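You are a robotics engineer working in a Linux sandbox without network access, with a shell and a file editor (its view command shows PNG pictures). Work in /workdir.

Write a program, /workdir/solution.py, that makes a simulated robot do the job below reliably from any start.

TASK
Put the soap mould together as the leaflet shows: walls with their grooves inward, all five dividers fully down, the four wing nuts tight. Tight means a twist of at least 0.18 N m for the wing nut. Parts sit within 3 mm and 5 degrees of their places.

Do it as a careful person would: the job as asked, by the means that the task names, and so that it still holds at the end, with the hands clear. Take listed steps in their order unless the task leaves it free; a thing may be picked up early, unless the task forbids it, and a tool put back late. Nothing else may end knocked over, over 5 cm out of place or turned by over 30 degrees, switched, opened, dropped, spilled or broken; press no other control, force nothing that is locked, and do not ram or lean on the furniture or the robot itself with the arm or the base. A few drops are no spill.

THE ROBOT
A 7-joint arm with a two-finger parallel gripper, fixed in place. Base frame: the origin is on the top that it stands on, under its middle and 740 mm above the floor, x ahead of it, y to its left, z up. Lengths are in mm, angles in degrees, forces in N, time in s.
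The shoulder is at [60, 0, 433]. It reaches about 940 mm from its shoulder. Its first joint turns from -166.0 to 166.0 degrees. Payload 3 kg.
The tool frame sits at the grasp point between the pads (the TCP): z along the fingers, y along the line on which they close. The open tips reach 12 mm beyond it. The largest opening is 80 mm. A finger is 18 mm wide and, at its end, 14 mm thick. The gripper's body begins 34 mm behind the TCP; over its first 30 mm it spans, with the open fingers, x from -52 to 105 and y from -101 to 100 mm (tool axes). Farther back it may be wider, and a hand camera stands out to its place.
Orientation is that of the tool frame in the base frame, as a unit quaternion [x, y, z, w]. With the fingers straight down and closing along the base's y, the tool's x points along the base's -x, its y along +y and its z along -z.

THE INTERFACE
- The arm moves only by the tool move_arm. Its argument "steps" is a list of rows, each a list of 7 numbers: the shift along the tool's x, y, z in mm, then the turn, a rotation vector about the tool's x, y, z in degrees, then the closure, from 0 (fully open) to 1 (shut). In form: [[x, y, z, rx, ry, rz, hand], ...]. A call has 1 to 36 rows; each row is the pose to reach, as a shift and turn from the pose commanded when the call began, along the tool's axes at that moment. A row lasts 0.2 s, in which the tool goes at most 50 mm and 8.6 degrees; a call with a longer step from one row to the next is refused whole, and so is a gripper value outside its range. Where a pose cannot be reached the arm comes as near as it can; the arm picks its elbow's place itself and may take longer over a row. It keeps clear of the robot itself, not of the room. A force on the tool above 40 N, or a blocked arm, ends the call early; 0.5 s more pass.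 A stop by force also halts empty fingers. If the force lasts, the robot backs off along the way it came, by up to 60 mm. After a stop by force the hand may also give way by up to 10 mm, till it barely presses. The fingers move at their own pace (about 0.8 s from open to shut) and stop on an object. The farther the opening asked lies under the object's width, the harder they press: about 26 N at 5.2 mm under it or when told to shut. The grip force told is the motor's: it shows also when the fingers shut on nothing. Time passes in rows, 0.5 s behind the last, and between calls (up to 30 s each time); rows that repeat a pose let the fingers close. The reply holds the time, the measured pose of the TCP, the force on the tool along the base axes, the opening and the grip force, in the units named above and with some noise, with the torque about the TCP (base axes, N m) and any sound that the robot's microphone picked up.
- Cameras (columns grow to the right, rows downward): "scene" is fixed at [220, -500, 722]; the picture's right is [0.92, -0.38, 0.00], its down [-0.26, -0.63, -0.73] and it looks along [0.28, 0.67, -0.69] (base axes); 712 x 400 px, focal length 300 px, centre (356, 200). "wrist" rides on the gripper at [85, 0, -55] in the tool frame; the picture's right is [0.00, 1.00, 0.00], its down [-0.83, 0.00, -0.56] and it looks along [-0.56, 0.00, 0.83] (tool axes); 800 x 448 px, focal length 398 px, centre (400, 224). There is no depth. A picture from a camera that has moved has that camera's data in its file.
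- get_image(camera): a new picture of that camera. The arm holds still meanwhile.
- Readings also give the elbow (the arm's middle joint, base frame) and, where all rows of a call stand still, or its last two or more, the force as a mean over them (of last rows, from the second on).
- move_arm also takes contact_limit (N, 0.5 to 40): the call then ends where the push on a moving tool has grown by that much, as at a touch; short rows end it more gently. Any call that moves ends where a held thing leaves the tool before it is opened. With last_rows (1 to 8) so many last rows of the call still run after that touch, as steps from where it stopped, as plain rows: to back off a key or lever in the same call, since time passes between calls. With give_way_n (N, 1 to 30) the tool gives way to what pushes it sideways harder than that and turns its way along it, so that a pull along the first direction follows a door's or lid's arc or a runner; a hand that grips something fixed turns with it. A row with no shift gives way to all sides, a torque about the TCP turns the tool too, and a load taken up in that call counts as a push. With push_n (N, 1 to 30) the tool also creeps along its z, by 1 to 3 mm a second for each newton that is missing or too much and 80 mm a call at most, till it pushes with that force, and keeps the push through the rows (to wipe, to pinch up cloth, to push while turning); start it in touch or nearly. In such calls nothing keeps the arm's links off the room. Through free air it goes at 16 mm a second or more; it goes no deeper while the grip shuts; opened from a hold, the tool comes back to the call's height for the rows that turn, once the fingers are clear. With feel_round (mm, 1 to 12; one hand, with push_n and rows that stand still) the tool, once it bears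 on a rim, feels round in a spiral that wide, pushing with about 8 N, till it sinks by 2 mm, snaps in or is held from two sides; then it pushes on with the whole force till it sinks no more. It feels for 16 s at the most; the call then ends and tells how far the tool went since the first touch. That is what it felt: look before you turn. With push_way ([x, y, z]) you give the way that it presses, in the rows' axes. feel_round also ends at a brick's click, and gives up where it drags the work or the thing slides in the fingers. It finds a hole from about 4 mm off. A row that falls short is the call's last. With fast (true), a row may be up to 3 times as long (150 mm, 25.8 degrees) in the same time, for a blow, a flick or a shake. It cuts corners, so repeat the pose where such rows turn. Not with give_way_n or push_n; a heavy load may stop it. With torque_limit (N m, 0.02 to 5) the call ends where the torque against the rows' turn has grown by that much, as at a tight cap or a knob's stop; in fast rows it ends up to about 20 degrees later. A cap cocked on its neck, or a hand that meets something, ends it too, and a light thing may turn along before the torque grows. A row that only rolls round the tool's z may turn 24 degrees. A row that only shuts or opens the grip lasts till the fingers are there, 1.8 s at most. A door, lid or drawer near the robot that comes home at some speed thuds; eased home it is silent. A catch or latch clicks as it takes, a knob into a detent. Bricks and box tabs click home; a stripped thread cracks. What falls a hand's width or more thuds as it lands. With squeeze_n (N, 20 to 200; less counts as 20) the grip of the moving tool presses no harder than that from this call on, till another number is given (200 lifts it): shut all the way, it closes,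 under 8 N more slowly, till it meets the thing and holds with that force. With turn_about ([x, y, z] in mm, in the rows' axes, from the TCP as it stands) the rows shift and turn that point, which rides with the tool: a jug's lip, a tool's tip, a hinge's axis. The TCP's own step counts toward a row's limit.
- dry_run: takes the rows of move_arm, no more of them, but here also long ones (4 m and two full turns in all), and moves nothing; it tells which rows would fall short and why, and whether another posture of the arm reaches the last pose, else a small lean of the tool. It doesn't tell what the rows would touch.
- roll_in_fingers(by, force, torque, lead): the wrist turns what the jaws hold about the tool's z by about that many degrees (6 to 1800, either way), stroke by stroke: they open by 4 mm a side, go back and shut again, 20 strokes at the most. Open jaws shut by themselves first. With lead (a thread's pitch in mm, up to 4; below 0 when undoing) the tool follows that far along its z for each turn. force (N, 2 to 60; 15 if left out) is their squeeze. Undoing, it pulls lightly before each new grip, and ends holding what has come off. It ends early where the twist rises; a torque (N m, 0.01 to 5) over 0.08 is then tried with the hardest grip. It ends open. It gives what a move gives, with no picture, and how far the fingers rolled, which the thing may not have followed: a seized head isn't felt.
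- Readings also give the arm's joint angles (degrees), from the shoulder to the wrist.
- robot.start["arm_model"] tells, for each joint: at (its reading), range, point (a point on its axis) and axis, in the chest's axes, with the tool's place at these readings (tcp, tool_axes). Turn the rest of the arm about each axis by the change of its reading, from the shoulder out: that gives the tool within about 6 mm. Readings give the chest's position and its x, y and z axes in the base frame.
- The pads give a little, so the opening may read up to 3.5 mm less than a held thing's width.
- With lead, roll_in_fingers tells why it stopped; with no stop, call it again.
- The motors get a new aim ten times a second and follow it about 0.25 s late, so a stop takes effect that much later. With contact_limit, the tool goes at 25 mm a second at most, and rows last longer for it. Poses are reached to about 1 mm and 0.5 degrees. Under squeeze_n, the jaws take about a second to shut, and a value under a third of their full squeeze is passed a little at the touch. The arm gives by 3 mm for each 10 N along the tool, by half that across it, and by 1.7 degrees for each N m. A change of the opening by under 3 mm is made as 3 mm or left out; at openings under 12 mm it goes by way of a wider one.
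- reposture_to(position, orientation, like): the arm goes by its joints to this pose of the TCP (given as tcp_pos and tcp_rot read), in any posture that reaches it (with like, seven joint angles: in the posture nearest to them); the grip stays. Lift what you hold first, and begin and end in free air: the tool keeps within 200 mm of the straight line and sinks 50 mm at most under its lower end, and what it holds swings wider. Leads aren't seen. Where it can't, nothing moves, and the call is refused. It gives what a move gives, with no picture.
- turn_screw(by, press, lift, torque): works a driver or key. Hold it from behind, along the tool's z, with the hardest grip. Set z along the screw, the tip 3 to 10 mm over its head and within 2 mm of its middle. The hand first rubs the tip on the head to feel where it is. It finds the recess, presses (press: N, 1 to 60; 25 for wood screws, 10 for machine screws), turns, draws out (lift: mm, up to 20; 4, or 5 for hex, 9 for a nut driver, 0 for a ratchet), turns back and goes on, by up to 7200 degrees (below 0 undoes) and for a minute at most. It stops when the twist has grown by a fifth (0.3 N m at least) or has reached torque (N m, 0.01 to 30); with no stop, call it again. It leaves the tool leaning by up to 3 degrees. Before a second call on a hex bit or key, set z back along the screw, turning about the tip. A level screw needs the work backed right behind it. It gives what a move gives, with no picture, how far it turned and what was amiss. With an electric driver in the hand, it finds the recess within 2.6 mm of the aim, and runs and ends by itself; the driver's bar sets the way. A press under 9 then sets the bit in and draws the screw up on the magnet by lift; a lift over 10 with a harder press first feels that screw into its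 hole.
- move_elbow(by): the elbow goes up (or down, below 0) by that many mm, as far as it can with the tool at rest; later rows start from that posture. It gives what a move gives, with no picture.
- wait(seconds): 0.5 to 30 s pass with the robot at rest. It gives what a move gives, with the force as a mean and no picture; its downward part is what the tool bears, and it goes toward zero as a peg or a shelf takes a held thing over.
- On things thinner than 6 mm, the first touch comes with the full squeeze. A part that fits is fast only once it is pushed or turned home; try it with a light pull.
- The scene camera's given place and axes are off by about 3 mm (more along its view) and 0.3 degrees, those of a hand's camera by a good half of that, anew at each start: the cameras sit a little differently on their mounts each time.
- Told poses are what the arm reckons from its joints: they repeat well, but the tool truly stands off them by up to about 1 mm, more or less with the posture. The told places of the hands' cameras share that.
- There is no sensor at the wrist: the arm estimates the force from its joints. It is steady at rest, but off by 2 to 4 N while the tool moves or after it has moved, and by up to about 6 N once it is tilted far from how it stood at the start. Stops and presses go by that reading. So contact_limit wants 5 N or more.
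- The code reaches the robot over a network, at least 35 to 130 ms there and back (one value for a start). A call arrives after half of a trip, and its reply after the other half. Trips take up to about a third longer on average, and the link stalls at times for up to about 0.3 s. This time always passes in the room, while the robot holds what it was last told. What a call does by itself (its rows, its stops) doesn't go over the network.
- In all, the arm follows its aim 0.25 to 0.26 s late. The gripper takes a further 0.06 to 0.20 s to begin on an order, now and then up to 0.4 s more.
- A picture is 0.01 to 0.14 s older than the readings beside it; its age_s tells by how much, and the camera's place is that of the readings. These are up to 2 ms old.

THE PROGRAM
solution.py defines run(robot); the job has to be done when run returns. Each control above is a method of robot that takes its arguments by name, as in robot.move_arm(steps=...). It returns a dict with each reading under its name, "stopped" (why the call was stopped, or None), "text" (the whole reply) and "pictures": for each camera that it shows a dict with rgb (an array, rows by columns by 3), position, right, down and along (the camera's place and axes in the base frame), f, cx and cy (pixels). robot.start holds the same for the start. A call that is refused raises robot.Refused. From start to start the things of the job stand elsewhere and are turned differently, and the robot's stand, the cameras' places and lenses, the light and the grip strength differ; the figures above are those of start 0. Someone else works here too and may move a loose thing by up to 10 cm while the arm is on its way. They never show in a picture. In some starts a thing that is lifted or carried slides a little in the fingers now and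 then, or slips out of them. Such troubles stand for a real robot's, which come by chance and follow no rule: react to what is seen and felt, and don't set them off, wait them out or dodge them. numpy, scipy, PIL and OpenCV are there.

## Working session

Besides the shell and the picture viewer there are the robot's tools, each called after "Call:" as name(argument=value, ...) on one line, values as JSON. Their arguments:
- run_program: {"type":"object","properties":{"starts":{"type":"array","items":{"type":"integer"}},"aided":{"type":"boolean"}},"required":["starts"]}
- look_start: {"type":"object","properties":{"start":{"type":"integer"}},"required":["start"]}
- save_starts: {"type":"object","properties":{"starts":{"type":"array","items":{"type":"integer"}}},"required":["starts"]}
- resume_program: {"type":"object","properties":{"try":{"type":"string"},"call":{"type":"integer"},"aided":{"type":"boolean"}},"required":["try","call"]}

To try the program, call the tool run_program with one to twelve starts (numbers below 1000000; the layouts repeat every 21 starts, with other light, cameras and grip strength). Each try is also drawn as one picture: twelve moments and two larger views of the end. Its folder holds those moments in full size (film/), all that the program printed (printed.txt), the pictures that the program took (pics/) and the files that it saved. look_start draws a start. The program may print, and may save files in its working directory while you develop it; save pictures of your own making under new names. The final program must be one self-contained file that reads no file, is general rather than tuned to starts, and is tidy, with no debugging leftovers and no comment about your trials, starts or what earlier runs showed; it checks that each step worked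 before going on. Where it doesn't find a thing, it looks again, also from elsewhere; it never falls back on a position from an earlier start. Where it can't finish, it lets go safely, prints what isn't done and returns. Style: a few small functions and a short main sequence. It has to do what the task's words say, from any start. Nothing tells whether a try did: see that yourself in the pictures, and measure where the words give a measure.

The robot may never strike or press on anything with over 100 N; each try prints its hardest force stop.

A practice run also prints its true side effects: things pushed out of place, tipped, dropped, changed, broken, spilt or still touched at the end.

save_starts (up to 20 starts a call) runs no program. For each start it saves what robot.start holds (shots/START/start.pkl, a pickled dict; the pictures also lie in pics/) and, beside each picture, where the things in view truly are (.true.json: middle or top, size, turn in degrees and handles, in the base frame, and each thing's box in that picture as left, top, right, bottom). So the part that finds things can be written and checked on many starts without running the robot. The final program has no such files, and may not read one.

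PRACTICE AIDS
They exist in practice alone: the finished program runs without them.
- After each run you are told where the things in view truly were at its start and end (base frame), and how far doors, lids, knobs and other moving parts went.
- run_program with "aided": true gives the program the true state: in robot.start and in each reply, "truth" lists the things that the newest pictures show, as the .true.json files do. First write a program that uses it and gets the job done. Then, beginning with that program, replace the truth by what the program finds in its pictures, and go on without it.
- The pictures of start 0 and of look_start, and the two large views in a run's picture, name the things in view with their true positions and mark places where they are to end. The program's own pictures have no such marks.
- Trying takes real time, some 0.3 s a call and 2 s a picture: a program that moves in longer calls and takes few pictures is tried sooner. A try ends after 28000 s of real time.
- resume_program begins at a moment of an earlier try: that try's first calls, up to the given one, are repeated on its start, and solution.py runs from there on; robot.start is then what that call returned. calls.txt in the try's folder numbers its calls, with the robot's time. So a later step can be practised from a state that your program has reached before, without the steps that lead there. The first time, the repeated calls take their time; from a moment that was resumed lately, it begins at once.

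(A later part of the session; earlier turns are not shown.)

```bash
cd /workdir && ls && wc -l src/*.py && cat dev.py && cat ed.py
```

```text
__pycache__
cal11.pkl
callof.py
dev.py
ed.py
geo
geo.pkl
good_034.py
lib0.py
m11.pkl
m19.pkl
mont.py
mould.py
nut117.pkl
nut99.pkl
nuts11.pkl
o1.txt
o2.txt
pics
plot.py
rect.py
runs
shots
show.py
solution.py
src
src_035
src_037
start0
stub.py
summ.py
summ2.py
summ3.py
t1.py
t10.py
t11.py
t12.py
t13.py
t14.py
t15.py
t16.py
t17.py
t18.py
t19.py
t2.py
t20.py
t21.py
t22.py
t23.py
t24.py
t25.py
t26.py
t27.py
t28.py
t3.py
t30.py
t31.py
t32.py
t33.py
t34.py
t35.py
t36.py
t37.py
t38.py
t39.py
t4.py
t40.py
t41.py
t42.py
t43.py
t44.py
t5.py
t6.py
t7.py
t8.py
t9.py
watch.sh
watch.txt
  259 src/a_geometry.py
  172 src/b_vision.py
  206 src/c_arm.py
  117 src/d_find.py
  179 src/e_bench.py
  102 src/ee_survey.py
   84 src/ef_handle.py
  195 src/f_parts.py
  131 src/ff_fallen.py
  292 src/g_nuts.py
   65 src/h_main.py
 1802 total
import pickle,sys,time,json,glob,os,importlib
import numpy as np,cv2
np.set_printoptions(precision=2,suppress=True,linewidth=170)
src=''.join(open(f).read() for f in sorted(glob.glob('/workdir/src/*.py')))
if not os.path.exists('/workdir/mould.py') or open('/workdir/mould.py').read()!=src: open('/workdir/mould.py','w').write(src)
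sys.path.insert(0,'/workdir')
import mould as M
from mould import *
def overlay(view,things,sc=2,crop=None,others=()):
    im=cv2.resize(view.rgb.astype(np.uint8)[...,::-1],None,fx=sc,fy=sc,interpolation=cv2.INTER_CUBIC)
    allpx=[]
    for t in things:
        pts,px,nm=view.edges(t,[o for o in list(things)+list(others) if o is not t])
        allpx.append(px)
        for p in px: cv2.circle(im,tuple(((p+.5)*sc*8-4).round().astype(int)),6,(0,255,0),-1,cv2.LINE_AA,3)
    if crop:
        c=(np.vstack(allpx).mean(0)*sc).astype(int) if len(np.vstack(allpx)) else np.array([400,224])*sc
        im=cv2.getRectSubPix(im,(crop,crop),(float(c[0]),float(c[1])))
    return im
def sheet(ims,cols,name='/workdir/pics/a.png'):
    h=max(i.shape[0] for i in ims); w=max(i.shape[1] for i in ims)
    out=np.zeros((h*((len(ims)+cols-1)//cols),w*cols,3),np.uint8)
    for k,i in enumerate(ims): out[(k//cols)*h:(k//cols)*h+i.shape[0],(k%cols)*w:(k%cols)*w+i.shape[1]]=i
    cv2.imwrite(name,out)
MOUNT0=shift(85,0,-55.3)@turn(y=-34.2)@turn(z=90)
def mkview(r,mount=MOUNT0):
    p=r['pictures']['wrist']; tool=camera_pose(p)@inv(MOUNT0); tool[:3,3]=r['tcp_pos']
    return View(p,tool,mount,r['opening'])
def bundle(views,things,slacks,reaches=(8,6,4,3,2,2,1.5,1.5),vs=(0.3,0.3,0.3,.03,.03,.03),ms=(3,3,3,.3,.3,.3),others=()):
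    n=6*(1+len(things)+len(views))
    sig=np.r_[ms,np.ravel(slacks),np.tile(vs,len(views))]+1e-4; total=np.zeros(n)
    for reach in reaches:
        A=np.diag(1/sig**2); b=-total/sig**2; res=[]
        for i,v in enumerate(views):
            for j,t in enumerate(things):
                pts,nm,off,w=observe(v,t,[o for o in list(things)+list(others) if o is not t],reach)
                if not len(pts): continue
                J=np.zeros((len(pts),n))
                J[:,:6]=-slopes(v,v.camera,carry(inv(v.camera)@t.pose,pts),nm)
                J[:,6+6*j:12+6*j]=slopes(v,t.pose,pts,nm)
                k=6*(1+len(things)+i)
                J[:,k:k+6]=-slopes(v,v.tool,carry(inv(v.tool)@t.pose,pts),nm)
                A+=J.T@(J*w[:,None]); b+=J.T@(w*off); res.append((w*off**2).sum()/w.sum() if w.sum()>0 else 0)
        d=np.linalg.solve(A,b); total+=d
        m=views[0].mount@twist(d[:6])
        for j,t in enumerate(things): t.pose=t.pose@twist(d[6+6*j:12+6*j])
        for i,v in enumerate(views):
            k=6*(1+len(things)+i); v.mount=m; v.tool=v.tool@twist(d[k:k+6])
    return total.reshape(-1,6),np.sqrt(np.diag(inv(A))).reshape(-1,6),np.sqrt(np.mean(res))
def truth_frame(s):
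    T=[t for c in ('scene','wrist') for t in json.load(open(f'/workdir/shots/{s}/pics/000_{c}.true.json'))['things']]
    return frame_from(T),T
def frame_from(ts):
    ts=list({(t['name'],tuple(t['centre'])):t for t in ts}.values())
    ld=[t for t in ts if t['name']=='long divider']; cd=[t for t in ts if t['name']=='cross divider']
    yaw=(ld[0]['yaw']+90) if ld else (cd[0]['yaw']+180)
    R=turn(z=yaw)[:2,:2]
    b=[t for t in ts if t['name']=='mould base']
    if b: o=np.array(b[0]['centre'][:2])
    elif len(ld)==2: o=np.mean([t['centre'][:2] for t in ld],0)-R@[195.5,30]
    else: o=np.mean([t['centre'][:2] for t in cd],0)-R@[-255,61]
    return shift(*o,28)@turn(z=yaw)
def pack(v): return dict(jpg=cv2.imencode('.png',v.rgb.astype(np.uint8),[cv2.IMWRITE_PNG_COMPRESSION,1])[1],f=v.focal,cx=v.centre[0]+.5,cy=v.centre[1]+.5,tool=v.tool,mount=v.mount,opening=v.opening)
def unpack(d): return View({**d,'rgb':cv2.imdecode(d['jpg'],1)} if 'jpg' in d else d,d['tool'],d['mount'],d['opening'])
def saved(s):
    D=pickle.load(open(f'/workdir/runs/0{13 if s<11 else 14}_start{s}/survey.pkl','rb'))
    return [unpack(v) for v in D['views']],unpack(D['scene']),shift(z=2)@D['B'],D['truth']
SH={'long wall':LONG_WALL,'end wall':END_WALL,'long divider':LONG_DIVIDER,'cross divider':CROSS_DIVIDER}
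def true_things(T):
    return [Thing(SH[t['name']],shift(*t['centre'])@turn(z=t['yaw'])@shift(*-SH[t['name']].middle)) for t in T if t['name'] in SH]
NLOG=[0]
def log(*a,view=None,things=()):
    open('log.txt','a').write(('[%d] '%(NLOG[0]+1) if view is not None else '')+' '.join(('%.2f'%x if isinstance(x,float) else str(x)[:(16 if 'force on the tool changed' in str(x) else 300)]) for x in a)+'\n')
    if view is not None:
        NLOG[0]+=1
        pickle.dump((pack(view),[([k for k,v in vars(M).items() if v is t.shape][0],t.pose) for t in things]),open('v%03d_%s.pkl'%(NLOG[0],a[0]),'wb'))
M.log=log
def load(path):
    d,ts=pickle.load(open(path,'rb')); return unpack(d),[Thing(getattr(M,n),p) for n,p in ts]
def aided_bench(robot,s):
    a=Arm(robot); V,S,B,T=saved(s%21); b=Bench(a); b.base=Thing(BASE,B); b.loose=true_things([t for t in T if t.get('tilt',0)<30])
    b.leaflet=[Thing(LEAFLET,B@shift(0,-148,-28)@turn(x=29.5))]
    a.line(lifted(a.pose,400)); views=[]
    for x,y,yw,lean in ((150,60,0,20),(60,60,180,15),(20,60,90,0),(-60,60,-60,10)):
        a.travel(a.facing(carry(B,(x,y,0)),290,heading(B)+yw,lean)); views.append(a.look())
    a.mount=calibrate(views,[b.base],[(5,5,.3,.05,.05,2)]); print('mount',as_row(inv(a.told_mount)@a.mount))
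    return b,T
class Resumed:
    def __init__(s,robot,n):
        s.r=robot; st=pickle.load(open(f'/workdir/shots/{n%21}/start.pkl','rb'))
        s.start={**robot.start,**{k:st[k] for k in ('arm_model','chest position','chest axes')},'pictures':robot.get_image(camera='wrist')['pictures']}
    def __getattr__(s,n): return getattr(s.r,n)
def sub(f,a,b):
    s=open('/workdir/src/'+f).read(); assert s.count(a)==1,(f,a,s.count(a)); open('/workdir/src/'+f,'w').write(s.replace(a,b))
def func(f,name,new):
    import re
    s=open('/workdir/src/'+f).read()
    m=re.search(r'^(def|class) '+name+r'\b.*?(?=^\S|\Z)',s[:0]+s,flags=re.S|re.M) 
    start=m.start(); n=re.search(r'\n\n\n(?=\S)',s[start:]); end=start+n.start() if n else len(s.rstrip('\n'))
    open('/workdir/src/'+f,'w').write(s[:start]+new.strip('\n')+s[end:])
```

```bash
cd /workdir && cat src/a_geometry.py src/b_vision.py
```

```text
"""Puts the soap mould together: long walls, end walls, long dividers, cross dividers, wing nuts.

Lengths are in mm and angles in degrees; poses are 4 x 4 matrices in the robot's base frame.
Every part is found and measured by fitting the edges of its model to the hand camera's pictures.
"""
import itertools

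import cv2
import numpy as np
from numpy.linalg import inv, norm
from scipy import fft, ndimage
from scipy.spatial import ConvexHull
from scipy.spatial.transform import Rotation


class Trouble(Exception):
    """A step did not work."""


# ---------------------------------------------------------------- poses

def shift(x=0.0, y=0.0, z=0.0):
    pose = np.eye(4)
    pose[:3, 3] = x, y, z
    return pose


def turn(x=0.0, y=0.0, z=0.0):
    pose = np.eye(4)
    pose[:3, :3] = Rotation.from_rotvec([x, y, z], degrees=True).as_matrix()
    return pose


def twist(row):
    """The pose for a shift and a rotation vector."""
    return shift(*row[:3]) @ turn(*row[3:6])


def as_row(pose):
    return np.r_[pose[:3, 3], Rotation.from_matrix(pose[:3, :3]).as_rotvec(degrees=True)]


def carry(pose, points):
    return np.asarray(points, float) @ pose[:3, :3].T + pose[:3, 3]


def heading(pose):
    return np.degrees(np.arctan2(pose[1, 0], pose[0, 0]))


def tilt(pose):
    return np.degrees(np.arccos(np.clip(pose[2, 2], -1, 1)))


def wrap(angle):
    return (angle + 180) % 360 - 180


def unit(vectors):
    return vectors / np.maximum(norm(vectors, axis=-1, keepdims=True), 1e-9)


# ---------------------------------------------------------------- models

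def box(xs, ys, zs):
    return np.array(list(itertools.product(xs, ys, zs)), float)


def ring(x, y, z, radius, count=12):
    angles = np.linspace(0, 2 * np.pi, count + 1)
    return np.c_[x + radius * np.cos(angles), y + radius * np.sin(angles), np.full(count + 1, z)]


def layer(outline, axis, level):
    return np.insert(np.array(outline + outline[:1], float), axis, level, axis=1)


def prism(near, far):
    """The edges of a prism between two closed outlines."""
    return [near, far] + [np.array(pair) for pair in zip(near[:-1], far[:-1])]


def dotted(lines, spacing):
    """Points along the lines, their tangents, and the widest spacing at which each is still kept."""
    points, tangents, ranks = [np.zeros((0, 3))], [np.zeros((0, 3))], [np.zeros(0)]
    for line in lines:
        for a, b in zip(line[:-1], line[1:]):
            steps = np.arange(int(norm(b - a) / spacing + 0.6))
            points.append(a + (b - a) * (steps[:, None] + 0.5) / max(len(steps), 1))
            tangents.append(np.tile(unit(b - a), (len(steps), 1)))
            offsets = steps - len(steps) // 2
            ranks.append(np.where(offsets, (offsets & -offsets) * spacing, 2 * norm(b - a)))
    return np.vstack(points), np.vstack(tangents), np.concatenate(ranks)


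class Shape:
    """Edges that a picture may show, convex solids that hide them, and upright round pieces.

    Its marks are the shape with only those edges that tell how it sits between the fingers.
    """

    def __init__(self, lines, solids, rounds=(), spacing=3.0, marks=None):
        self.points, self.tangents, _ = dotted(lines, spacing)
        self.dots = dotted(lines, 0.5)
        self.faces = [np.unique(ConvexHull(solid).equations.round(5), axis=0) for solid in solids]
        self.solids, self.corners = solids, np.vstack(solids)
        self.middle = (self.corners.min(0) + self.corners.max(0)) / 2
        self.rounds, self.spacing = rounds, spacing
        self.marks = Shape(marks, solids, spacing=0.5) if marks else self

    def outline(self, eye):
        """Points and tangents on the edges, with the flanks of the round pieces as seen from eye."""
        kept = self.dots[2] > np.maximum(norm(self.dots[0] - eye, axis=1) * self.spacing / 400, 0.1)
        points, tangents = [self.dots[0][kept]], [self.dots[1][kept]]
        for x, y, (z0, r0), (z1, r1) in self.rounds:
            away = eye[:2] - (x, y)
            reach = (r0 + (r1 - r0) * (eye[2] - z0) / (z1 - z0)) / max(norm(away), 1e-6)
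            if abs(reach) >= 1:
                continue
            for side in (-1, 1):
                angle = np.arctan2(away[1], away[0]) + side * np.arccos(reach)
                a, b = (np.array([x + r * np.cos(angle), y + r * np.sin(angle), z]) for z, r in ((z0, r0), (z1, r1)))
                share = np.arange(0.5, (z1 - z0) / self.spacing) * self.spacing / (z1 - z0)
                points.append(a + share[:, None] * (b - a))
                tangents.append(np.tile(unit(b - a), (len(share), 1)))
        return np.vstack(points), np.vstack(tangents)

    def hides(self, points, eye, skin=0.15):
        """For each point: does the line from it to eye pass through the shape?"""
        hidden = np.zeros(len(points), bool)
        for faces in self.faces:
            depth = points @ faces[:, :3].T + faces[:, 3] + skin
            rate = (eye - points) @ faces[:, :3].T
            cut = -depth / np.where(abs(rate) < 1e-9, 1e-9, rate)
            enter = np.where(rate < -1e-9, cut, 0).max(1).clip(0)
            leave = np.where(rate >= -1e-9, cut, 1).min(1).clip(None, 1)
            hidden |= enter < leave
        return hidden

    def depth(self, points):
        """For each point: about how far it lies outside the shape (below 0: inside)."""
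        return np.min([(points @ faces[:, :3].T + faces[:, 3]).max(1) for faces in self.faces], axis=0)


BOARD_TOP, BASE_HEIGHT, WALL_HEIGHT, STUD_HEIGHT, TAB_TOP = 8.0, 20.0, 45.0, 59.0, 61.0
STUD_X, STUD_Y, WALL_Y, END_X, LONG_Y, CROSS_X = 112.0, 74.0, 72.0, 98.5, 21.5, 48.0
STUDS = [(x, y) for x in (STUD_X, -STUD_X) for y in (STUD_Y, -STUD_Y)]


def base_shape():
    """The origin is the middle of the plate's top; its rounded rim shows a little lower."""
    rim = [(-131, -91), (131, -91), (131, 91), (-131, 91)]
    lines = [layer(rim, 2, -1.4)] + [ring(x, y, STUD_HEIGHT, 2.2, 8) for x, y in STUDS]
    solids = [box((-131, 131), (-91, 91), (-BASE_HEIGHT, -1.4))]
    solids += [np.vstack([ring(x, y, z, 2.9, 8) for z in (0, STUD_HEIGHT - 1)]) for x, y in STUDS]
    return Shape(lines, solids, [(x, y, (0, 3.0), (STUD_HEIGHT - 1, 3.0)) for x, y in STUDS])


def wall_shape(length, thickness, depth, grooves, holes=(), lead=0):
    """The origin is under the middle; the grooves, as (x, width), open toward +y."""
    front, floor, end = thickness / 2, thickness / 2 - depth, length / 2

    def plan(flare):
        corners = [(end, front), (end, -front), (-end, -front), (-end, front)]
        for x, width in grooves:
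            half = width / 2 + flare
            corners += [(x - half, front), (x - half, floor), (x + half, floor), (x + half, front)]
        return corners

    lines = prism(layer(plan(0), 2, 0), layer(plan(0), 2, WALL_HEIGHT))
    lines[1] = layer(plan(1), 2, WALL_HEIGHT)
    for upright in lines[2:6]:
        upright[0, 2] = lead
    corners = lines[0][:4]
    tapered, raised = corners - corners * (lead / length, 0, 0), corners + (0, 0, lead)
    lines[0] = np.vstack([tapered[0], raised[:2], tapered[1:3], raised[2:], tapered[3], lines[0][4:-1], tapered[0]])
    lines += [ring(x, y, z, 4.0, 8) for x, y in holes for z in (0, WALL_HEIGHT)]
    lands = [-end] + [x + side * width / 2 for x, width in grooves for side in (-1, 1)] + [end]
    solids = [box((-end, end), (-front, floor), (0, WALL_HEIGHT))]
    solids += [box(lands[k:k + 2], (floor - 1, front), (0, WALL_HEIGHT)) for k in range(0, len(lands), 2)]
    return Shape(lines, solids)


def divider_shape(length, tabs, top_slots=(), bottom_slots=()):
    """The origin is under the middle."""
    end, top = length / 2, 44.0
    slot = [(-3.5, 0), (-2, 3), (-2, 22), (2, 22), (2, 3), (3.5, 0)]
    lower = [[(x + dx, dz) for dx, dz in slot] for x in bottom_slots]
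    upper = [[(x - dx, top - dz) for dx, dz in slot] for x in top_slots]
    upper += [[(x + 14, top), (x + 14, TAB_TOP - 4), (x + 10, TAB_TOP), (x - 10, TAB_TOP),
               (x - 14, TAB_TOP - 4), (x - 14, top)] for x in tabs]
    outline = [(-end, top), (-end, 3), (1.5 - end, 0), *sum(lower, []), (end - 1.5, 0), (end, 3), (end, top)]
    outline += sum(sorted(upper, reverse=True), [])
    lands = [-end] + [x + side * 2 for x in top_slots for side in (-1, 1)] + [end]
    solids = [box((-end, end), (-1.5, 1.5), (0, top / 2))]
    solids += [box(lands[k:k + 2], (-1.5, 1.5), (top / 2 - 1, top)) for k in range(0, len(lands), 2)]
    solids += [box((x - 14, x + 14), (-1.5, 1.5), (top - 1, TAB_TOP)) for x in tabs]
    lines = prism(layer(outline, 1, -1.5), layer(outline, 1, 1.5))
    return Shape(lines, solids, marks=lines[2:])


def nut_shape():
    """The origin is under the boss; the wings spread along x."""
    wing = [(6.6, 1.4), (11.1, 3.0), (16.0, 10.9), (15.5, 16.1), (10.9, 17.0), (5.3, 9.4)]
    lines = [ring(0, 0, 0, 6.9, 24), ring(0, 0, 9.1, 5.5, 20), ring(0, 0, 0, 3.8, 14), ring(0, 0, 9.1, 3.1, 12)]
    solids = [np.vstack([ring(0, 0, 0, 6.9, 16), ring(0, 0, 9.1, 5.5, 16)])]
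    for side in (-1, 1):
        faces = [layer([(side * x, z) for x, z in wing], 1, y) for y in (-1.5, 1.5)]
        lines += prism(*faces)
        solids.append(np.vstack(faces))
    return Shape(lines, solids, [(0, 0, (0, 6.9), (9.1, 5.5))], spacing=1.5)


def finger_shape(side):
    """In the tool's axes, from the face of the pad."""
    def slab(x, ys, zs):
        return box((-x, x), side * np.array(ys), zs)
    lines = [np.array([(8.55, side * y, z) for y, z in ((1, 9.65), (9.4, 9.65), (9.4, -5.3), (2, -5.3))]),
             np.array([(-7.95, side * y, -5.85) for y in (2, 7)])]
    stem = np.vstack([slab(8, (8, 14), (-4,)), slab(10.5, (8, 26), (-34,))])
    return Shape(lines, [slab(7.9, (0, 14), (-5.3, 9.65)) + (0.3, 0, 0), stem], spacing=1.0)


BASE = base_shape()
LONG_WALL = wall_shape(244, 18, 4, [(-END_X, 9), (-CROSS_X, 4), (0, 4), (CROSS_X, 4), (END_X, 9)],
                       [(x, WALL_Y - STUD_Y) for x in (-STUD_X, STUD_X)])
END_WALL = wall_shape(132, 8, 3, [(-LONG_Y, 4), (LONG_Y, 4)], lead=3)
LONG_DIVIDER = divider_shape(194, (-24, 24), top_slots=(-CROSS_X, 0, CROSS_X))
CROSS_DIVIDER = divider_shape(132, (0,), bottom_slots=(-LONG_Y, LONG_Y))
NUT = nut_shape()
FINGERS = {side: finger_shape(side) for side in (-1, 1)}


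class Thing:
    """A shape at a pose."""

    def __init__(self, shape, pose):
        self.shape, self.pose, self.bounded, self.extent = shape, pose, None, None

    @property
    def middle(self):
        return carry(self.pose, self.shape.middle)

    @property
    def bounds(self):
        """The lowest and the highest corner of its bounding box."""
        if self.bounded is not self.pose:
            corners = carry(self.pose, self.shape.corners)
            self.bounded, self.extent = self.pose, np.array([corners.min(0), corners.max(0)])
        return self.extent

    def may_hide(self, points, eye):
        """Does its bounding box meet that of the lines from the points to eye, up to its own height?"""
        low, high = self.bounds + [[-2], [2]]
        share = ((high[2] - points[:, 2:]) / np.maximum(eye[2] - points[:, 2:], 1e-6)).clip(0, 1)
        ends = np.vstack([points, points + share * (eye - points)])
        return (ends.min(0) < high).all() and (ends.max(0) > low).all()


# ---------------------------------------------------------------- pictures and edge fitting

GAMMA = 2.2


def camera_pose(picture):
    pose = shift(*picture["position"])
    axes = np.array([picture["right"], picture["down"], picture["along"]]).T
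    pose[:3, :3] = Rotation.from_matrix(axes).as_matrix()
    return pose


class View:
    """One picture, with the pose of the tool and of the camera on it."""

    def __init__(self, picture, tool, mount, opening):
        self.rgb = picture["rgb"].astype(np.float32)
        self.light = cv2.GaussianBlur(self.rgb ** GAMMA, (0, 0), 0.7)
        self.focal, self.centre = picture["f"], np.array([picture["cx"], picture["cy"]]) - 0.5
        self.size = np.array(self.rgb.shape[1::-1])
        self.tool, self.mount, self.opening = tool, mount, opening

    @property
    def fingers(self):
        sides = () if self.opening is None else (-1, 1)
        return [Thing(FINGERS[side], self.tool @ shift(y=side * self.opening / 2)) for side in sides]

    @property
    def camera(self):
        return self.tool @ self.mount

    def project(self, points):
        local = carry(inv(self.camera), points)
        depth = np.where(local[..., 2:] > 1, local[..., 2:], 1e-3)
        return self.focal * local[..., :2] / depth + self.centre

    def rays(self, pixels):
        flat = (np.asarray(pixels, float) - self.centre) / self.focal
        return unit(np.concatenate([flat, np.ones_like(flat[..., :1])], -1)) @ self.camera[:3, :3].T

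    def on_level(self, pixels, height):
        rays, eye = self.rays(pixels), self.camera[:3, 3]
        return eye + rays * (height - eye[2]) / np.minimum(rays[..., 2:], -1e-3)

    def inside(self, pixels, margin=4):
        return ((pixels > margin) & (pixels < self.size - 1 - margin)).all(-1)

    @staticmethod
    def sample(pixels, image):
        flat = pixels.reshape(len(pixels), -1, 2).astype(np.float32)
        values = cv2.remap(image, flat, None, cv2.INTER_LINEAR, borderMode=cv2.BORDER_REPLICATE)
        return values.reshape(pixels.shape[:-1] + image.shape[2:])

    def unhidden(self, others=()):
        """A mask of the picture that is 0 on the fingers and on the other things."""
        mask = np.ones(self.rgb.shape[:2], np.float32)
        for thing in [*self.fingers, *others]:
            for solid in thing.shape.solids:
                corners = self.project(carry(thing.pose, solid)).clip(-9999, 9999)
                cv2.fillConvexPoly(mask, cv2.convexHull(corners.astype(np.int32)), 0)
        return cv2.erode(mask, np.ones((11, 11)))

    def clear(self, points, others, skin=-1.0):
        """For each point: is it in the picture, with no finger or other thing before it?"""
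        seen = self.inside(self.project(points))
        for other in others:
            if seen.any() and other.may_hide(points[seen], self.camera[:3, 3]):
                back = inv(other.pose)
                seen[seen] = ~other.shape.hides(carry(back, points[seen]), carry(back, self.camera[:3, 3]), skin)
        return seen

    def edges(self, thing, others=(), bare=False):
        """The thing's visible edge points: in its own frame, as pixels, and their normals in the picture."""
        eye = carry(inv(thing.pose), self.camera[:3, 3])
        points, tangents = thing.shape.outline(eye)
        placed = carry(thing.pose, points)
        pixels = self.project(placed)
        along = self.project(carry(thing.pose, points + tangents * 0.1)) - pixels
        seen = ~thing.shape.hides(points, eye) & (norm(np.cross(unit(points - eye), tangents), axis=1) > 0.2)
        if not bare:
            seen[seen] = self.clear(placed[seen], [f for f in self.fingers if f.shape is not thing.shape])
            seen[seen] = self.clear(placed[seen], [other for other in others if other is not thing], skin=0.4)
        along = unit(along[seen])
        return points[seen], pixels[seen], np.c_[-along[:, 1], along[:, 0]]

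    def contrast(self, pixels, normals, reach):
        """Offsets along the normals, how steeply the light changes there, and how clear a step that is (0 to 1)."""
        offsets = np.arange(-reach - 4, reach + 4.1, 0.5)
        tangents = np.c_[normals[:, 1], -normals[:, 0]]
        grid = (pixels[:, None, None] + offsets[None, :, None, None] * normals[:, None, None]
                + np.array([-1.5, 0, 1.5])[None, None, :, None] * tangents[:, None, None])
        light = self.sample(grid, self.light).mean(2)
        colours = light ** (1 / GAMMA)
        slope = colours[:, 2:] - colours[:, :-2]
        sharp = norm(slope[:, 6:-6] - (slope[:, :-12] + slope[:, 12:]) / 2, axis=2)
        step = np.minimum(norm(slope[:, 6:-6], axis=2), sharp)
        level = 1.5 + 0.025 * norm(colours[:, 7:-7], axis=2)
        return offsets[7:-7], norm(light[:, 8:-6] - light[:, 6:-8], axis=2), step ** 2 / (step ** 2 + level ** 2)

    def match(self, pixels, normals, reach):
        """For each edge point the likeliest step in the picture: its offset and its weight."""
        offsets, steep, quality = self.contrast(pixels, normals, reach + 0.5)
        peak = (steep[:, 1:-1] >= steep[:, :-2]) & (steep[:, 1:-1] > steep[:, 2:])
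        worth = peak * quality[:, 1:-1] * np.exp(-(offsets[1:-1] / reach) ** 2)
        rows, best = np.arange(len(pixels)), worth.argmax(1) + 1
        before, at, after = (steep[rows, best + k] for k in (-1, 0, 1))
        fine = (0.25 * (after - before) / np.maximum(2 * at - before - after, 1e-6)).clip(-0.25, 0.25)
        return offsets[best] + fine, quality[rows, best] * peak.any(1)


def slopes(view, pose, points, normals):
    """How far edge points move along their normals for small shifts and turns of their own frame."""
    relative = inv(view.camera) @ pose
    local = carry(relative, points)
    pull = np.c_[normals, -(normals * local[:, :2]).sum(1) / local[:, 2]] * view.focal / local[:, 2:]
    own = pull @ relative[:3, :3]
    return np.c_[own, np.radians(np.cross(points, own))]


def observe(view, thing, others, reach):
    """Edge points with their normals, the offsets to the picture's edges and robust weights."""
    points, pixels, normals = view.edges(thing, others)
    if not len(points):
        return points, normals, np.zeros(0), np.zeros(0)
    offsets, quality = view.match(pixels, normals, reach)
    return points, normals, offsets, quality / (1 + (offsets / (0.45 * reach)) ** 2)


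def fit(thing, views, slack, others=(), reaches=(6, 4, 3, 2, 1.5, 1.5)):
    """Moves the thing onto the pictures' edges; slack is the doubt in its six own coordinates."""
    first, stiffness = thing.pose, 1 / np.square(np.array(slack, float) + 1e-4)
    for reach in reaches:
        matrix, right = np.diag(stiffness), -stiffness * as_row(inv(first) @ thing.pose)
        for view in views:
            points, normals, offsets, weights = observe(view, thing, others, reach)
            rows = slopes(view, thing.pose, points, normals)
            matrix, right = matrix + rows.T @ (rows * weights[:, None]), right + rows.T @ (weights * offsets)
        thing.pose = thing.pose @ twist(np.linalg.solve(matrix, right))
    return support(thing, views, others)


def support(thing, views, others=(), reach=1.5):
    """The share of the thing's visible edges that the pictures bear out."""
    weights = np.concatenate([observe(view, thing, others, reach)[3] for view in views])
    return weights.sum() / (len(weights) + 10)


def calibrate(views, things, slacks, by_fingers=False, reaches=(10, 8, 6, 4, 3, 2, 2, 1.5, 1.5)):
    """Fits the things, the camera's mount and a small error of each view's pose together; returns the mount."""
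    doubt = np.r_[3, 3, 3, 0.3, 0.3, 0.3, np.ravel(slacks), np.tile((0.3, 0.3, 0.3, 0.03, 0.03, 0.03), len(views))] + 1e-4
    moved = np.zeros(len(doubt))
    for reach in reaches:
        matrix, right = np.diag(1 / doubt ** 2), -moved / doubt ** 2
        for i, view in enumerate(views, len(things) + 1):
            for j, thing in enumerate(things + view.fingers * by_fingers, 1):
                points, normals, offsets, weights = observe(view, thing, things, reach)
                rows = np.zeros((len(points), len(doubt) // 6, 6))
                movers = [(0, view.camera, -1)] + [(i, view.tool, -1), (j, thing.pose, 1)] * (thing in things)
                for k, frame, sign in movers:
                    rows[:, k] = sign * slopes(view, frame, carry(inv(frame) @ thing.pose, points), normals)
                rows = rows.reshape(len(points), len(doubt))
                matrix, right = matrix + rows.T @ (rows * weights[:, None]), right + rows.T @ (weights * offsets)
        change = np.linalg.solve(matrix, right)
        moved += change
        steps = [twist(row) for row in change.reshape(-1, 6)]
        for thing, step in zip(things, steps[1:]):
            thing.pose = thing.pose @ step
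        for view, step in zip(views, steps[len(things) + 1:]):
            view.tool, view.mount = view.tool @ step, view.mount @ steps[0]
    return views[0].mount
```

```bash
cd /workdir && cat src/c_arm.py src/d_find.py
```

```text
# ---------------------------------------------------------------- the arm

DOWN = turn(y=180)
SHOULDER = np.array([60.0, 0.0])
CRUISE = 135.0


def bearing(point):
    """The direction from the arm's first axis to a point."""
    return np.degrees(np.arctan2(point[1] - SHOULDER[1], point[0] - SHOULDER[0]))


def between(first, last, share):
    row = as_row(inv(first) @ last)
    return first @ twist(row * share)


def gap(first, last):
    """How far two poses are apart, a degree counting as 2 mm."""
    return norm(as_row(inv(first) @ last) * (1, 1, 1, 2, 2, 2))


def lifted(pose, height):
    return shift(z=max(height - pose[2, 3], 0)) @ pose


def straight(first, last, step=45.0):
    """Poses on the straight way, a row apart."""
    row = as_row(inv(first) @ last)
    count = int(max(norm(row[:3]) / step, norm(row[3:]) / 8.0)) + 1
    return [between(first, last, (k + 1) / count) for k in range(count)]


def spiral(attempt):
    """A small shift, another for each attempt and farther out each time."""
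    return shift(*0.5 * np.sqrt(attempt) * np.array([np.cos(2.4 * attempt), np.sin(2.4 * attempt)]))


class Chain:
    """The arm's kinematics."""

    def __init__(self, start):
        model = start["arm_model"]
        chest = shift(*start["chest position"])
        chest[:3, :3] = np.array(start["chest axes"]).T
        self.known, (self.low, self.high) = np.array(model["at"]), np.array(model["range"], float).T
        self.low[4], self.high[4] = -115, 115  # the wrist is never flipped over
        self.points, self.axes = carry(chest, model["point"]), unit(np.array(model["axis"]) @ chest[:3, :3].T)
        self.tool = shift(*model["tcp"])
        self.tool[:3, :3] = Rotation.from_matrix(np.array(model["tool_axes"]).T).as_matrix()
        self.tool = chest @ self.tool

    def forward(self, joints):
        """The tool's pose, and a point on each joint's axis with its direction."""
        turns = Rotation.from_rotvec(self.axes * (joints - self.known)[:, None], degrees=True).as_matrix()
        links = np.tile(np.eye(4), (8, 1, 1))
        links[1:, :3, :3], links[1:, :3, 3] = turns, self.points - np.einsum("kij,kj->ki", turns, self.points)
        for k in range(1, 8):
            links[k] = links[k - 1] @ links[k]
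        axes = np.einsum("kij,kj->ki", links[:7, :3, :3], self.axes)
        points = np.einsum("kij,kj->ki", links[:7, :3, :3], self.points) + links[:7, :3, 3]
        return links[7] @ self.tool, points, axes

    def may_reach(self, goal):
        """A quick test: can the wrist's middle be near enough to the shoulder?"""
        away = carry(inv(goal), self.points[0]) + (0, 0, 210)
        return np.hypot(np.hypot(*away[:2]) - 88, away[2]) < 722

    def solve(self, goal, near=None, margin=3.0):
        """Joint angles for a pose with the elbow up, or None."""
        if near is None:
            yaw = np.degrees(np.arctan2(-goal[1, 0] - goal[0, 1], goal[1, 1] - goal[0, 0]))
            middle = (self.low[6] + self.high[6]) / 2
            side = bearing(carry(goal, (0, 0, -200)))
            near = np.array([side, 20, 0, 110, 0, 50, wrap(side - yaw - middle) + middle])
        joints = np.clip(near, self.low + margin, self.high - margin)
        for _ in range(40):
            tool, points, axes = self.forward(joints)
            miss = np.r_[goal[:3, 3] - tool[:3, 3], 200 * Rotation.from_matrix(goal[:3, :3] @ tool[:3, :3].T).as_rotvec()]
            if norm(miss) < 0.3 and abs(joints[2]) < 0.5:
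                return joints
            rates = np.vstack([np.cross(axes, tool[:3, 3] - points).T, 200 * axes.T, 200 * np.eye(7)[2]])
            miss = np.r_[miss, -200 * np.radians(joints[2])]
            change = np.degrees(rates.T @ np.linalg.solve(rates @ rates.T + 60 * np.eye(7), miss))
            joints = np.clip(joints + change * min(1, 20 / abs(change).max()), self.low + margin, self.high - margin)
        return None


class Arm:
    """Moves the robot, takes its pictures and keeps its latest readings."""

    def __init__(self, robot):
        self.robot, self.chain, self.closure, self.unreached = robot, Chain(robot.start), 0.0, []
        self.note(robot.start)
        self.told_mount = self.mount = inv(self.pose) @ camera_pose(robot.start["pictures"]["wrist"])

    def note(self, reply, aim=None):
        """Keeps a reply's readings, and the aim from which the next rows will count."""
        self.pose = shift(*reply["tcp_pos"])
        self.pose[:3, :3] = Rotation.from_quat(reply["tcp_rot"]).as_matrix()
        self.joints, self.opening = np.array(reply["joint angles"]), reply["opening"]
        self.force, self.reply = np.array(reply["ft_force"]), reply
        lost = aim is None or reply["stopped"] or gap(aim, self.pose) > 2.5
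        self.aim = self.pose if lost else between(aim, self.pose, 0.25)
        return reply["stopped"]

    def follow(self, poses, **options):
        """Goes through the poses; returns why it stopped early, or None."""
        while poses:
            poses = straight(self.aim, poses[0]) + poses[1:]
            rows, poses = [as_row(inv(self.aim) @ pose).round(1) for pose in poses[:20]], poses[20:]
            reply = self.robot.move_arm(steps=[[*map(float, row), self.closure] for row in rows], **options)
            if self.note(reply, self.aim @ twist(rows[-1])):
                return reply["stopped"]
        return None

    def line(self, goal, step=45.0, **options):
        return self.follow(straight(self.aim, goal, step), **options)

    def go(self, *goals, step=45.0, **options):
        """Goes straight from goal to goal, and has to arrive."""
        poses = [pose for first, last in zip((self.aim, *goals), goals) for pose in straight(first, last, step)]
        self.checked(self.follow(poses, **options))
        if gap(self.pose, goals[-1]) > 5:
            self.checked(self.line(goals[-1], step, **options))
        if gap(self.pose, goals[-1]) > 5:
            self.unreached.append(goals[-1])
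            raise Trouble("the arm fell short of a pose")

    def jaws(self, opening, **options):
        self.closure = round(float(np.clip(1 - opening / 80, 0, 1)), 2)
        return self.follow([self.aim], **options)

    def arc(self, goal):
        """Poses on the way that turns all joints evenly, never below its ends, and the joint angles at its end."""
        last = self.chain.solve(goal)
        if last is None:
            raise Trouble("a pose is out of reach")
        first = self.chain.solve(self.aim, self.joints)
        first = self.joints if first is None else first
        ends, poses = [self.chain.forward(joints)[0] for joints in (first, last)], [self.aim]
        count, hop = int(abs(last - first).max()) + 1, min(20, gap(self.aim, goal) / 15)
        for share in np.arange(1, count + 1) / count:
            pose = self.chain.forward(first + (last - first) * share)[0]
            pose = pose @ between(inv(ends[0]) @ self.aim, inv(ends[1]) @ goal, share)
            pose[2, 3] = self.aim[2, 3] + (goal[2, 3] - self.aim[2, 3]) * share + hop * np.sin(np.pi * share)
            row = as_row(inv(poses[-1]) @ pose)
            if share == 1 or max(norm(row[:3]) / 30, norm(row[3:]) / 6.0) > 1:
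                poses += straight(poses[-1], pose)
        return poses[1:], last

    def raise_elbow(self, joints):
        if self.reply["elbow"][2] < self.chain.forward(joints)[1][3, 2] - 5:
            self.note(self.robot.move_elbow(by=200), self.aim)

    def travel(self, goal, cruise=CRUISE):
        """Up, across and down to goal; high in the air, an awkward posture is changed for a good one."""
        if self.aim[2, 3] < cruise - 5:
            self.checked(self.line(lifted(self.aim, cruise)))
        above = lifted(goal, cruise)
        poses, joints = self.arc(above)
        self.checked(self.follow(poses))
        self.raise_elbow(joints)
        if abs(self.joints - joints).max() > 60 and min(self.pose[2, 3], above[2, 3]) > 350:
            log("REPOSTURE", self.joints, joints)
            self.note(self.robot.reposture_to(position=above[:3, 3].tolist(), like=joints.tolist(),
                                              orientation=Rotation.from_matrix(above[:3, :3]).as_quat().tolist()))
        if gap(self.pose, goal) > 2.5:
            self.go(goal)

    def settle(self, goal, reach=0.0, tolerance=0.35):
        """Comes to goal afresh until points reach mm along the tool's x are that close to their places."""
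        for attempt in range(12):
            self.go(goal @ twist(np.array([1.3, 1.4, 0, 0.6, 0.7, 0.8]) * np.cos(attempt * np.arange(2, 8))) @ shift(z=-2), goal)
            ends = [(reach, 0, 35), (-reach, 0, 35)]
            if abs(carry(self.pose, ends) - carry(goal, ends))[:, :2].max() < tolerance * (1 + attempt / 12):
                break

    @staticmethod
    def checked(stopped):
        if stopped:
            raise Trouble(f"the arm was stopped: {stopped}")

    def look(self):
        picture = self.robot.get_image(camera="wrist")["pictures"]["wrist"]
        tool = camera_pose(picture) @ inv(self.told_mount)
        tool[:3, 3] = self.pose[:3, 3]
        return View(picture, tool, self.mount, self.opening)

    def facing(self, target, distance, yaw, lean=0.0):
        """The tool's pose for a picture of target; lean is the line of sight's angle from the vertical."""
        camera = shift(*target) @ turn(z=yaw) @ DOWN @ turn(y=-lean) @ turn(z=90) @ shift(z=-distance)
        return camera @ inv(self.mount)

    def overlook(self):
        picture = self.robot.get_image(camera="scene")["pictures"]["scene"]
        return View(picture, camera_pose(picture), np.eye(4), None)

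    def reaches(self, *poses):
        """Can the tool go through these poses in one posture?"""
        joints = None
        for pose in poses:
            joints = self.chain.solve(pose, joints)
            if joints is None or any(gap(pose, other) < 30 for other in self.unreached):
                return False
        return True


# ---------------------------------------------------------------- finding things

def plan_views(views, centre, radius, height, cell, others=()):
    """A grid on a level round centre, and each view's colours there with where they are valid."""
    steps = np.arange(-radius, radius, cell)
    grid = np.stack([*np.meshgrid(centre[0] + steps, centre[1] + steps), np.full((len(steps),) * 2, height)], -1)
    maps = []
    for view in views:
        pixels = view.project(grid).clip(-50, 5000)
        valid = view.inside(pixels) & (view.sample(pixels, view.unhidden(others)) > 0.9)
        maps.append((view.sample(pixels, view.light) ** (1 / GAMMA), valid))
    return grid, maps


def edge_field(colours, faint=0.02):
    """Edges as complex numbers: the angle is twice the normal's, the size goes up to 1."""
    light = np.log(colours + 20)
    slope = (cv2.Sobel(light, -1, 1, 0) + 1j * cv2.Sobel(light, -1, 0, 1)) / 8
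    return np.square(slope).sum(2) / (np.square(abs(slope)).sum(2) + 3 * faint ** 2)


def likeness(colours, hue):
    """How clearly colours have this hue (0 to 1); no hue means any colour."""
    if hue is None:
        return np.ones(colours.shape[:-1])
    chroma = colours @ np.exp(2j * np.pi * np.arange(3) / 3) / (colours.max(-1) + 10)
    return ((abs(chroma) - 0.15) / 0.1).clip(0, 1) * ((26 - abs(wrap(np.angle(chroma, deg=True) - hue))) / 8).clip(0, 1)


def peaks(image, apart, count):
    """The places of the highest local peaks."""
    found = np.argwhere((image >= ndimage.maximum_filter(image, 2 * apart + 1)) & (image > 0.01))
    return sorted(map(tuple, found), key=lambda at: -image[at])[:count]


def outline_matches(shape, rest, hue, views, centre, radius, count, cell=2.0):
    """Poses, turned from rest about the vertical, at which the shape's top outline best matches the pictures."""
    points, tangents = carry(rest, shape.points), shape.tangents @ rest[:3, :3].T
    level = abs(tangents[:, 2]) < 0.1
    heights = points[level, 2].round()
    height = max(set(heights), key=lambda h: (heights == h).sum() + 2 * (h - heights.min()))
    top, middle = level & (abs(points[:, 2] - height) < 1), carry(rest, shape.middle)
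    spots, normals = (points[top, :2] - middle[:2]) @ (1, 1j) / cell, tangents[top, :2] @ (1j, -1)
    half = fft.next_fast_len(int(radius / cell + abs(spots).max()))
    grid, maps = plan_views(views, centre, half * cell, height, cell)
    field = sum(edge_field(colours) * ndimage.maximum_filter(likeness(colours, hue), 3) * valid for colours, valid in maps)
    field = ndimage.gaussian_filter(field / (sum(valid for _, valid in maps) + 0.3), 0.8)
    spectrum, best, yaws = fft.fft2(field.astype(np.complex64)), np.zeros(field.shape), np.zeros(field.shape)
    for yaw in range(0, 180, 2):
        spin, kernel = np.exp(1j * np.radians(yaw)), np.zeros(field.shape, np.complex64)
        at = np.round(spots * spin)
        np.add.at(kernel, (at.imag.astype(int), at.real.astype(int)), np.square(normals * spin) / len(at))
        score = fft.ifft2(spectrum * fft.fft2(kernel).conj()).real
        yaws[score > best], best = yaw, np.maximum(score, best)
    best[norm(grid[..., :2] - centre[:2], axis=2) > radius] = 0
    return [shift(*grid[at][:2]) @ turn(z=yaws[at]) @ shift(*-middle[:2]) @ rest for at in peaks(best, 3, count)]


def candidates(shape, rests, hue, views, centre, radius, count, others=(), slack=(5, 5, 4, 4, 4, 4), flips=(0,)):
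    """Things of this shape that the pictures may show, each with its support, the likeliest first."""
    things = [Thing(shape, pose @ turn(z=flip)) for rest in rests
              for pose in outline_matches(shape, rest, hue, views, centre, radius, count) for flip in flips]
    return ranked(things, views, slack, others, (8, 6, 4, 3, 2, 2, 1.5))


def ranked(guesses, views, slack, others=(), reaches=(6, 4, 3, 2, 1.5, 1.5)):
    """Fits each guess; returns them with their supports, the likeliest first."""
    return sorted([(guess, fit(guess, views, slack, others, reaches)) for guess in guesses], key=lambda pair: -pair[1])


def specks(views, centre, radius, height, others, count):
    """Places where the pictures show something small, with edges in all directions."""
    grid, maps = plan_views(views, centre, radius, height, 1.0, others)
    total = 0
    for colours, valid in maps:
        field = edge_field(colours, 0.03) * valid
        total = total + (ndimage.gaussian_filter(abs(field), 6) - abs(ndimage.gaussian_filter(field, 6))) * valid
    score = ndimage.gaussian_filter(total / (sum(valid for _, valid in maps) + 0.3), 2)
    return [(grid[at], score[at]) for at in peaks(score, 12, count)]


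def resting(shape, rotation, ground=BOARD_TOP):
    """The shape so turned, lying on the ground with its middle over the origin."""
    middle = carry(rotation, shape.middle)
    return shift(-middle[0], -middle[1], ground - carry(rotation, shape.corners)[:, 2].min()) @ rotation


NUT_RESTS = [turn(x=tilted) @ turn(z=rolled) for tilted, rolled in
             ((0, 0), (99, 0), (117, 0), (94, 17), (94, -17), (142, 0), (142, 31), (142, -31), (178, 0))]


def fit_nut(spot, views, others, grounds=(BOARD_TOP, 0)):
    """The nut near spot in the pose that suits the pictures best, and its support."""
    views = [view for view in views if view.clear(np.array([spot]), others)[0]]
    views = sorted(views, key=lambda view: norm(view.camera[:3, 3] - spot))[:4]
    if not views:
        return None, 0.0
    scales = [view.focal / norm(view.camera[:3, 3] - spot) for view in views]
    steps = np.arange(-6, 6.1, 1.2)
    offsets = box(steps, steps, grounds)
    fields = [ndimage.gaussian_filter(edge_field(view.rgb, 0.03), 0.8 * scale) * scale for view, scale in zip(views, scales)]
    fields = [np.dstack([field.real, field.imag]).astype(np.float32) for field in fields]
    guesses = []
    for rest, yaw in itertools.product(NUT_RESTS, range(0, 360, 12)):
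        pose, scores = shift(*spot[:2]) @ turn(z=yaw) @ resting(NUT, rest, 0), 0
        for view, field in zip(views, fields):
            points, _, normals = (values[::2] for values in view.edges(Thing(NUT, pose), bare=True))
            found = view.sample(view.project(carry(pose, points) + offsets[:, None]), field) @ (1, 1j)
            scores = scores + (found * np.square(normals @ (1, -1j))).real.mean(1)
        guesses += [(scores[at].max(), shift(*offsets[at][scores[at].argmax()]) @ pose)
                    for at in (offsets[:, 2] == ground for ground in grounds)]
    nuts = [Thing(NUT, pose) for _, pose in sorted(guesses, key=lambda guess: -guess[0])[:16]]
    reaches = np.maximum(np.mean(scales) * np.array([2.5, 2, 1.5, 1, 1, 0, 0]), 1.5)
    return ranked(nuts, views, (3, 3, 3, 15, 15, 15), others, reaches)[0]
```

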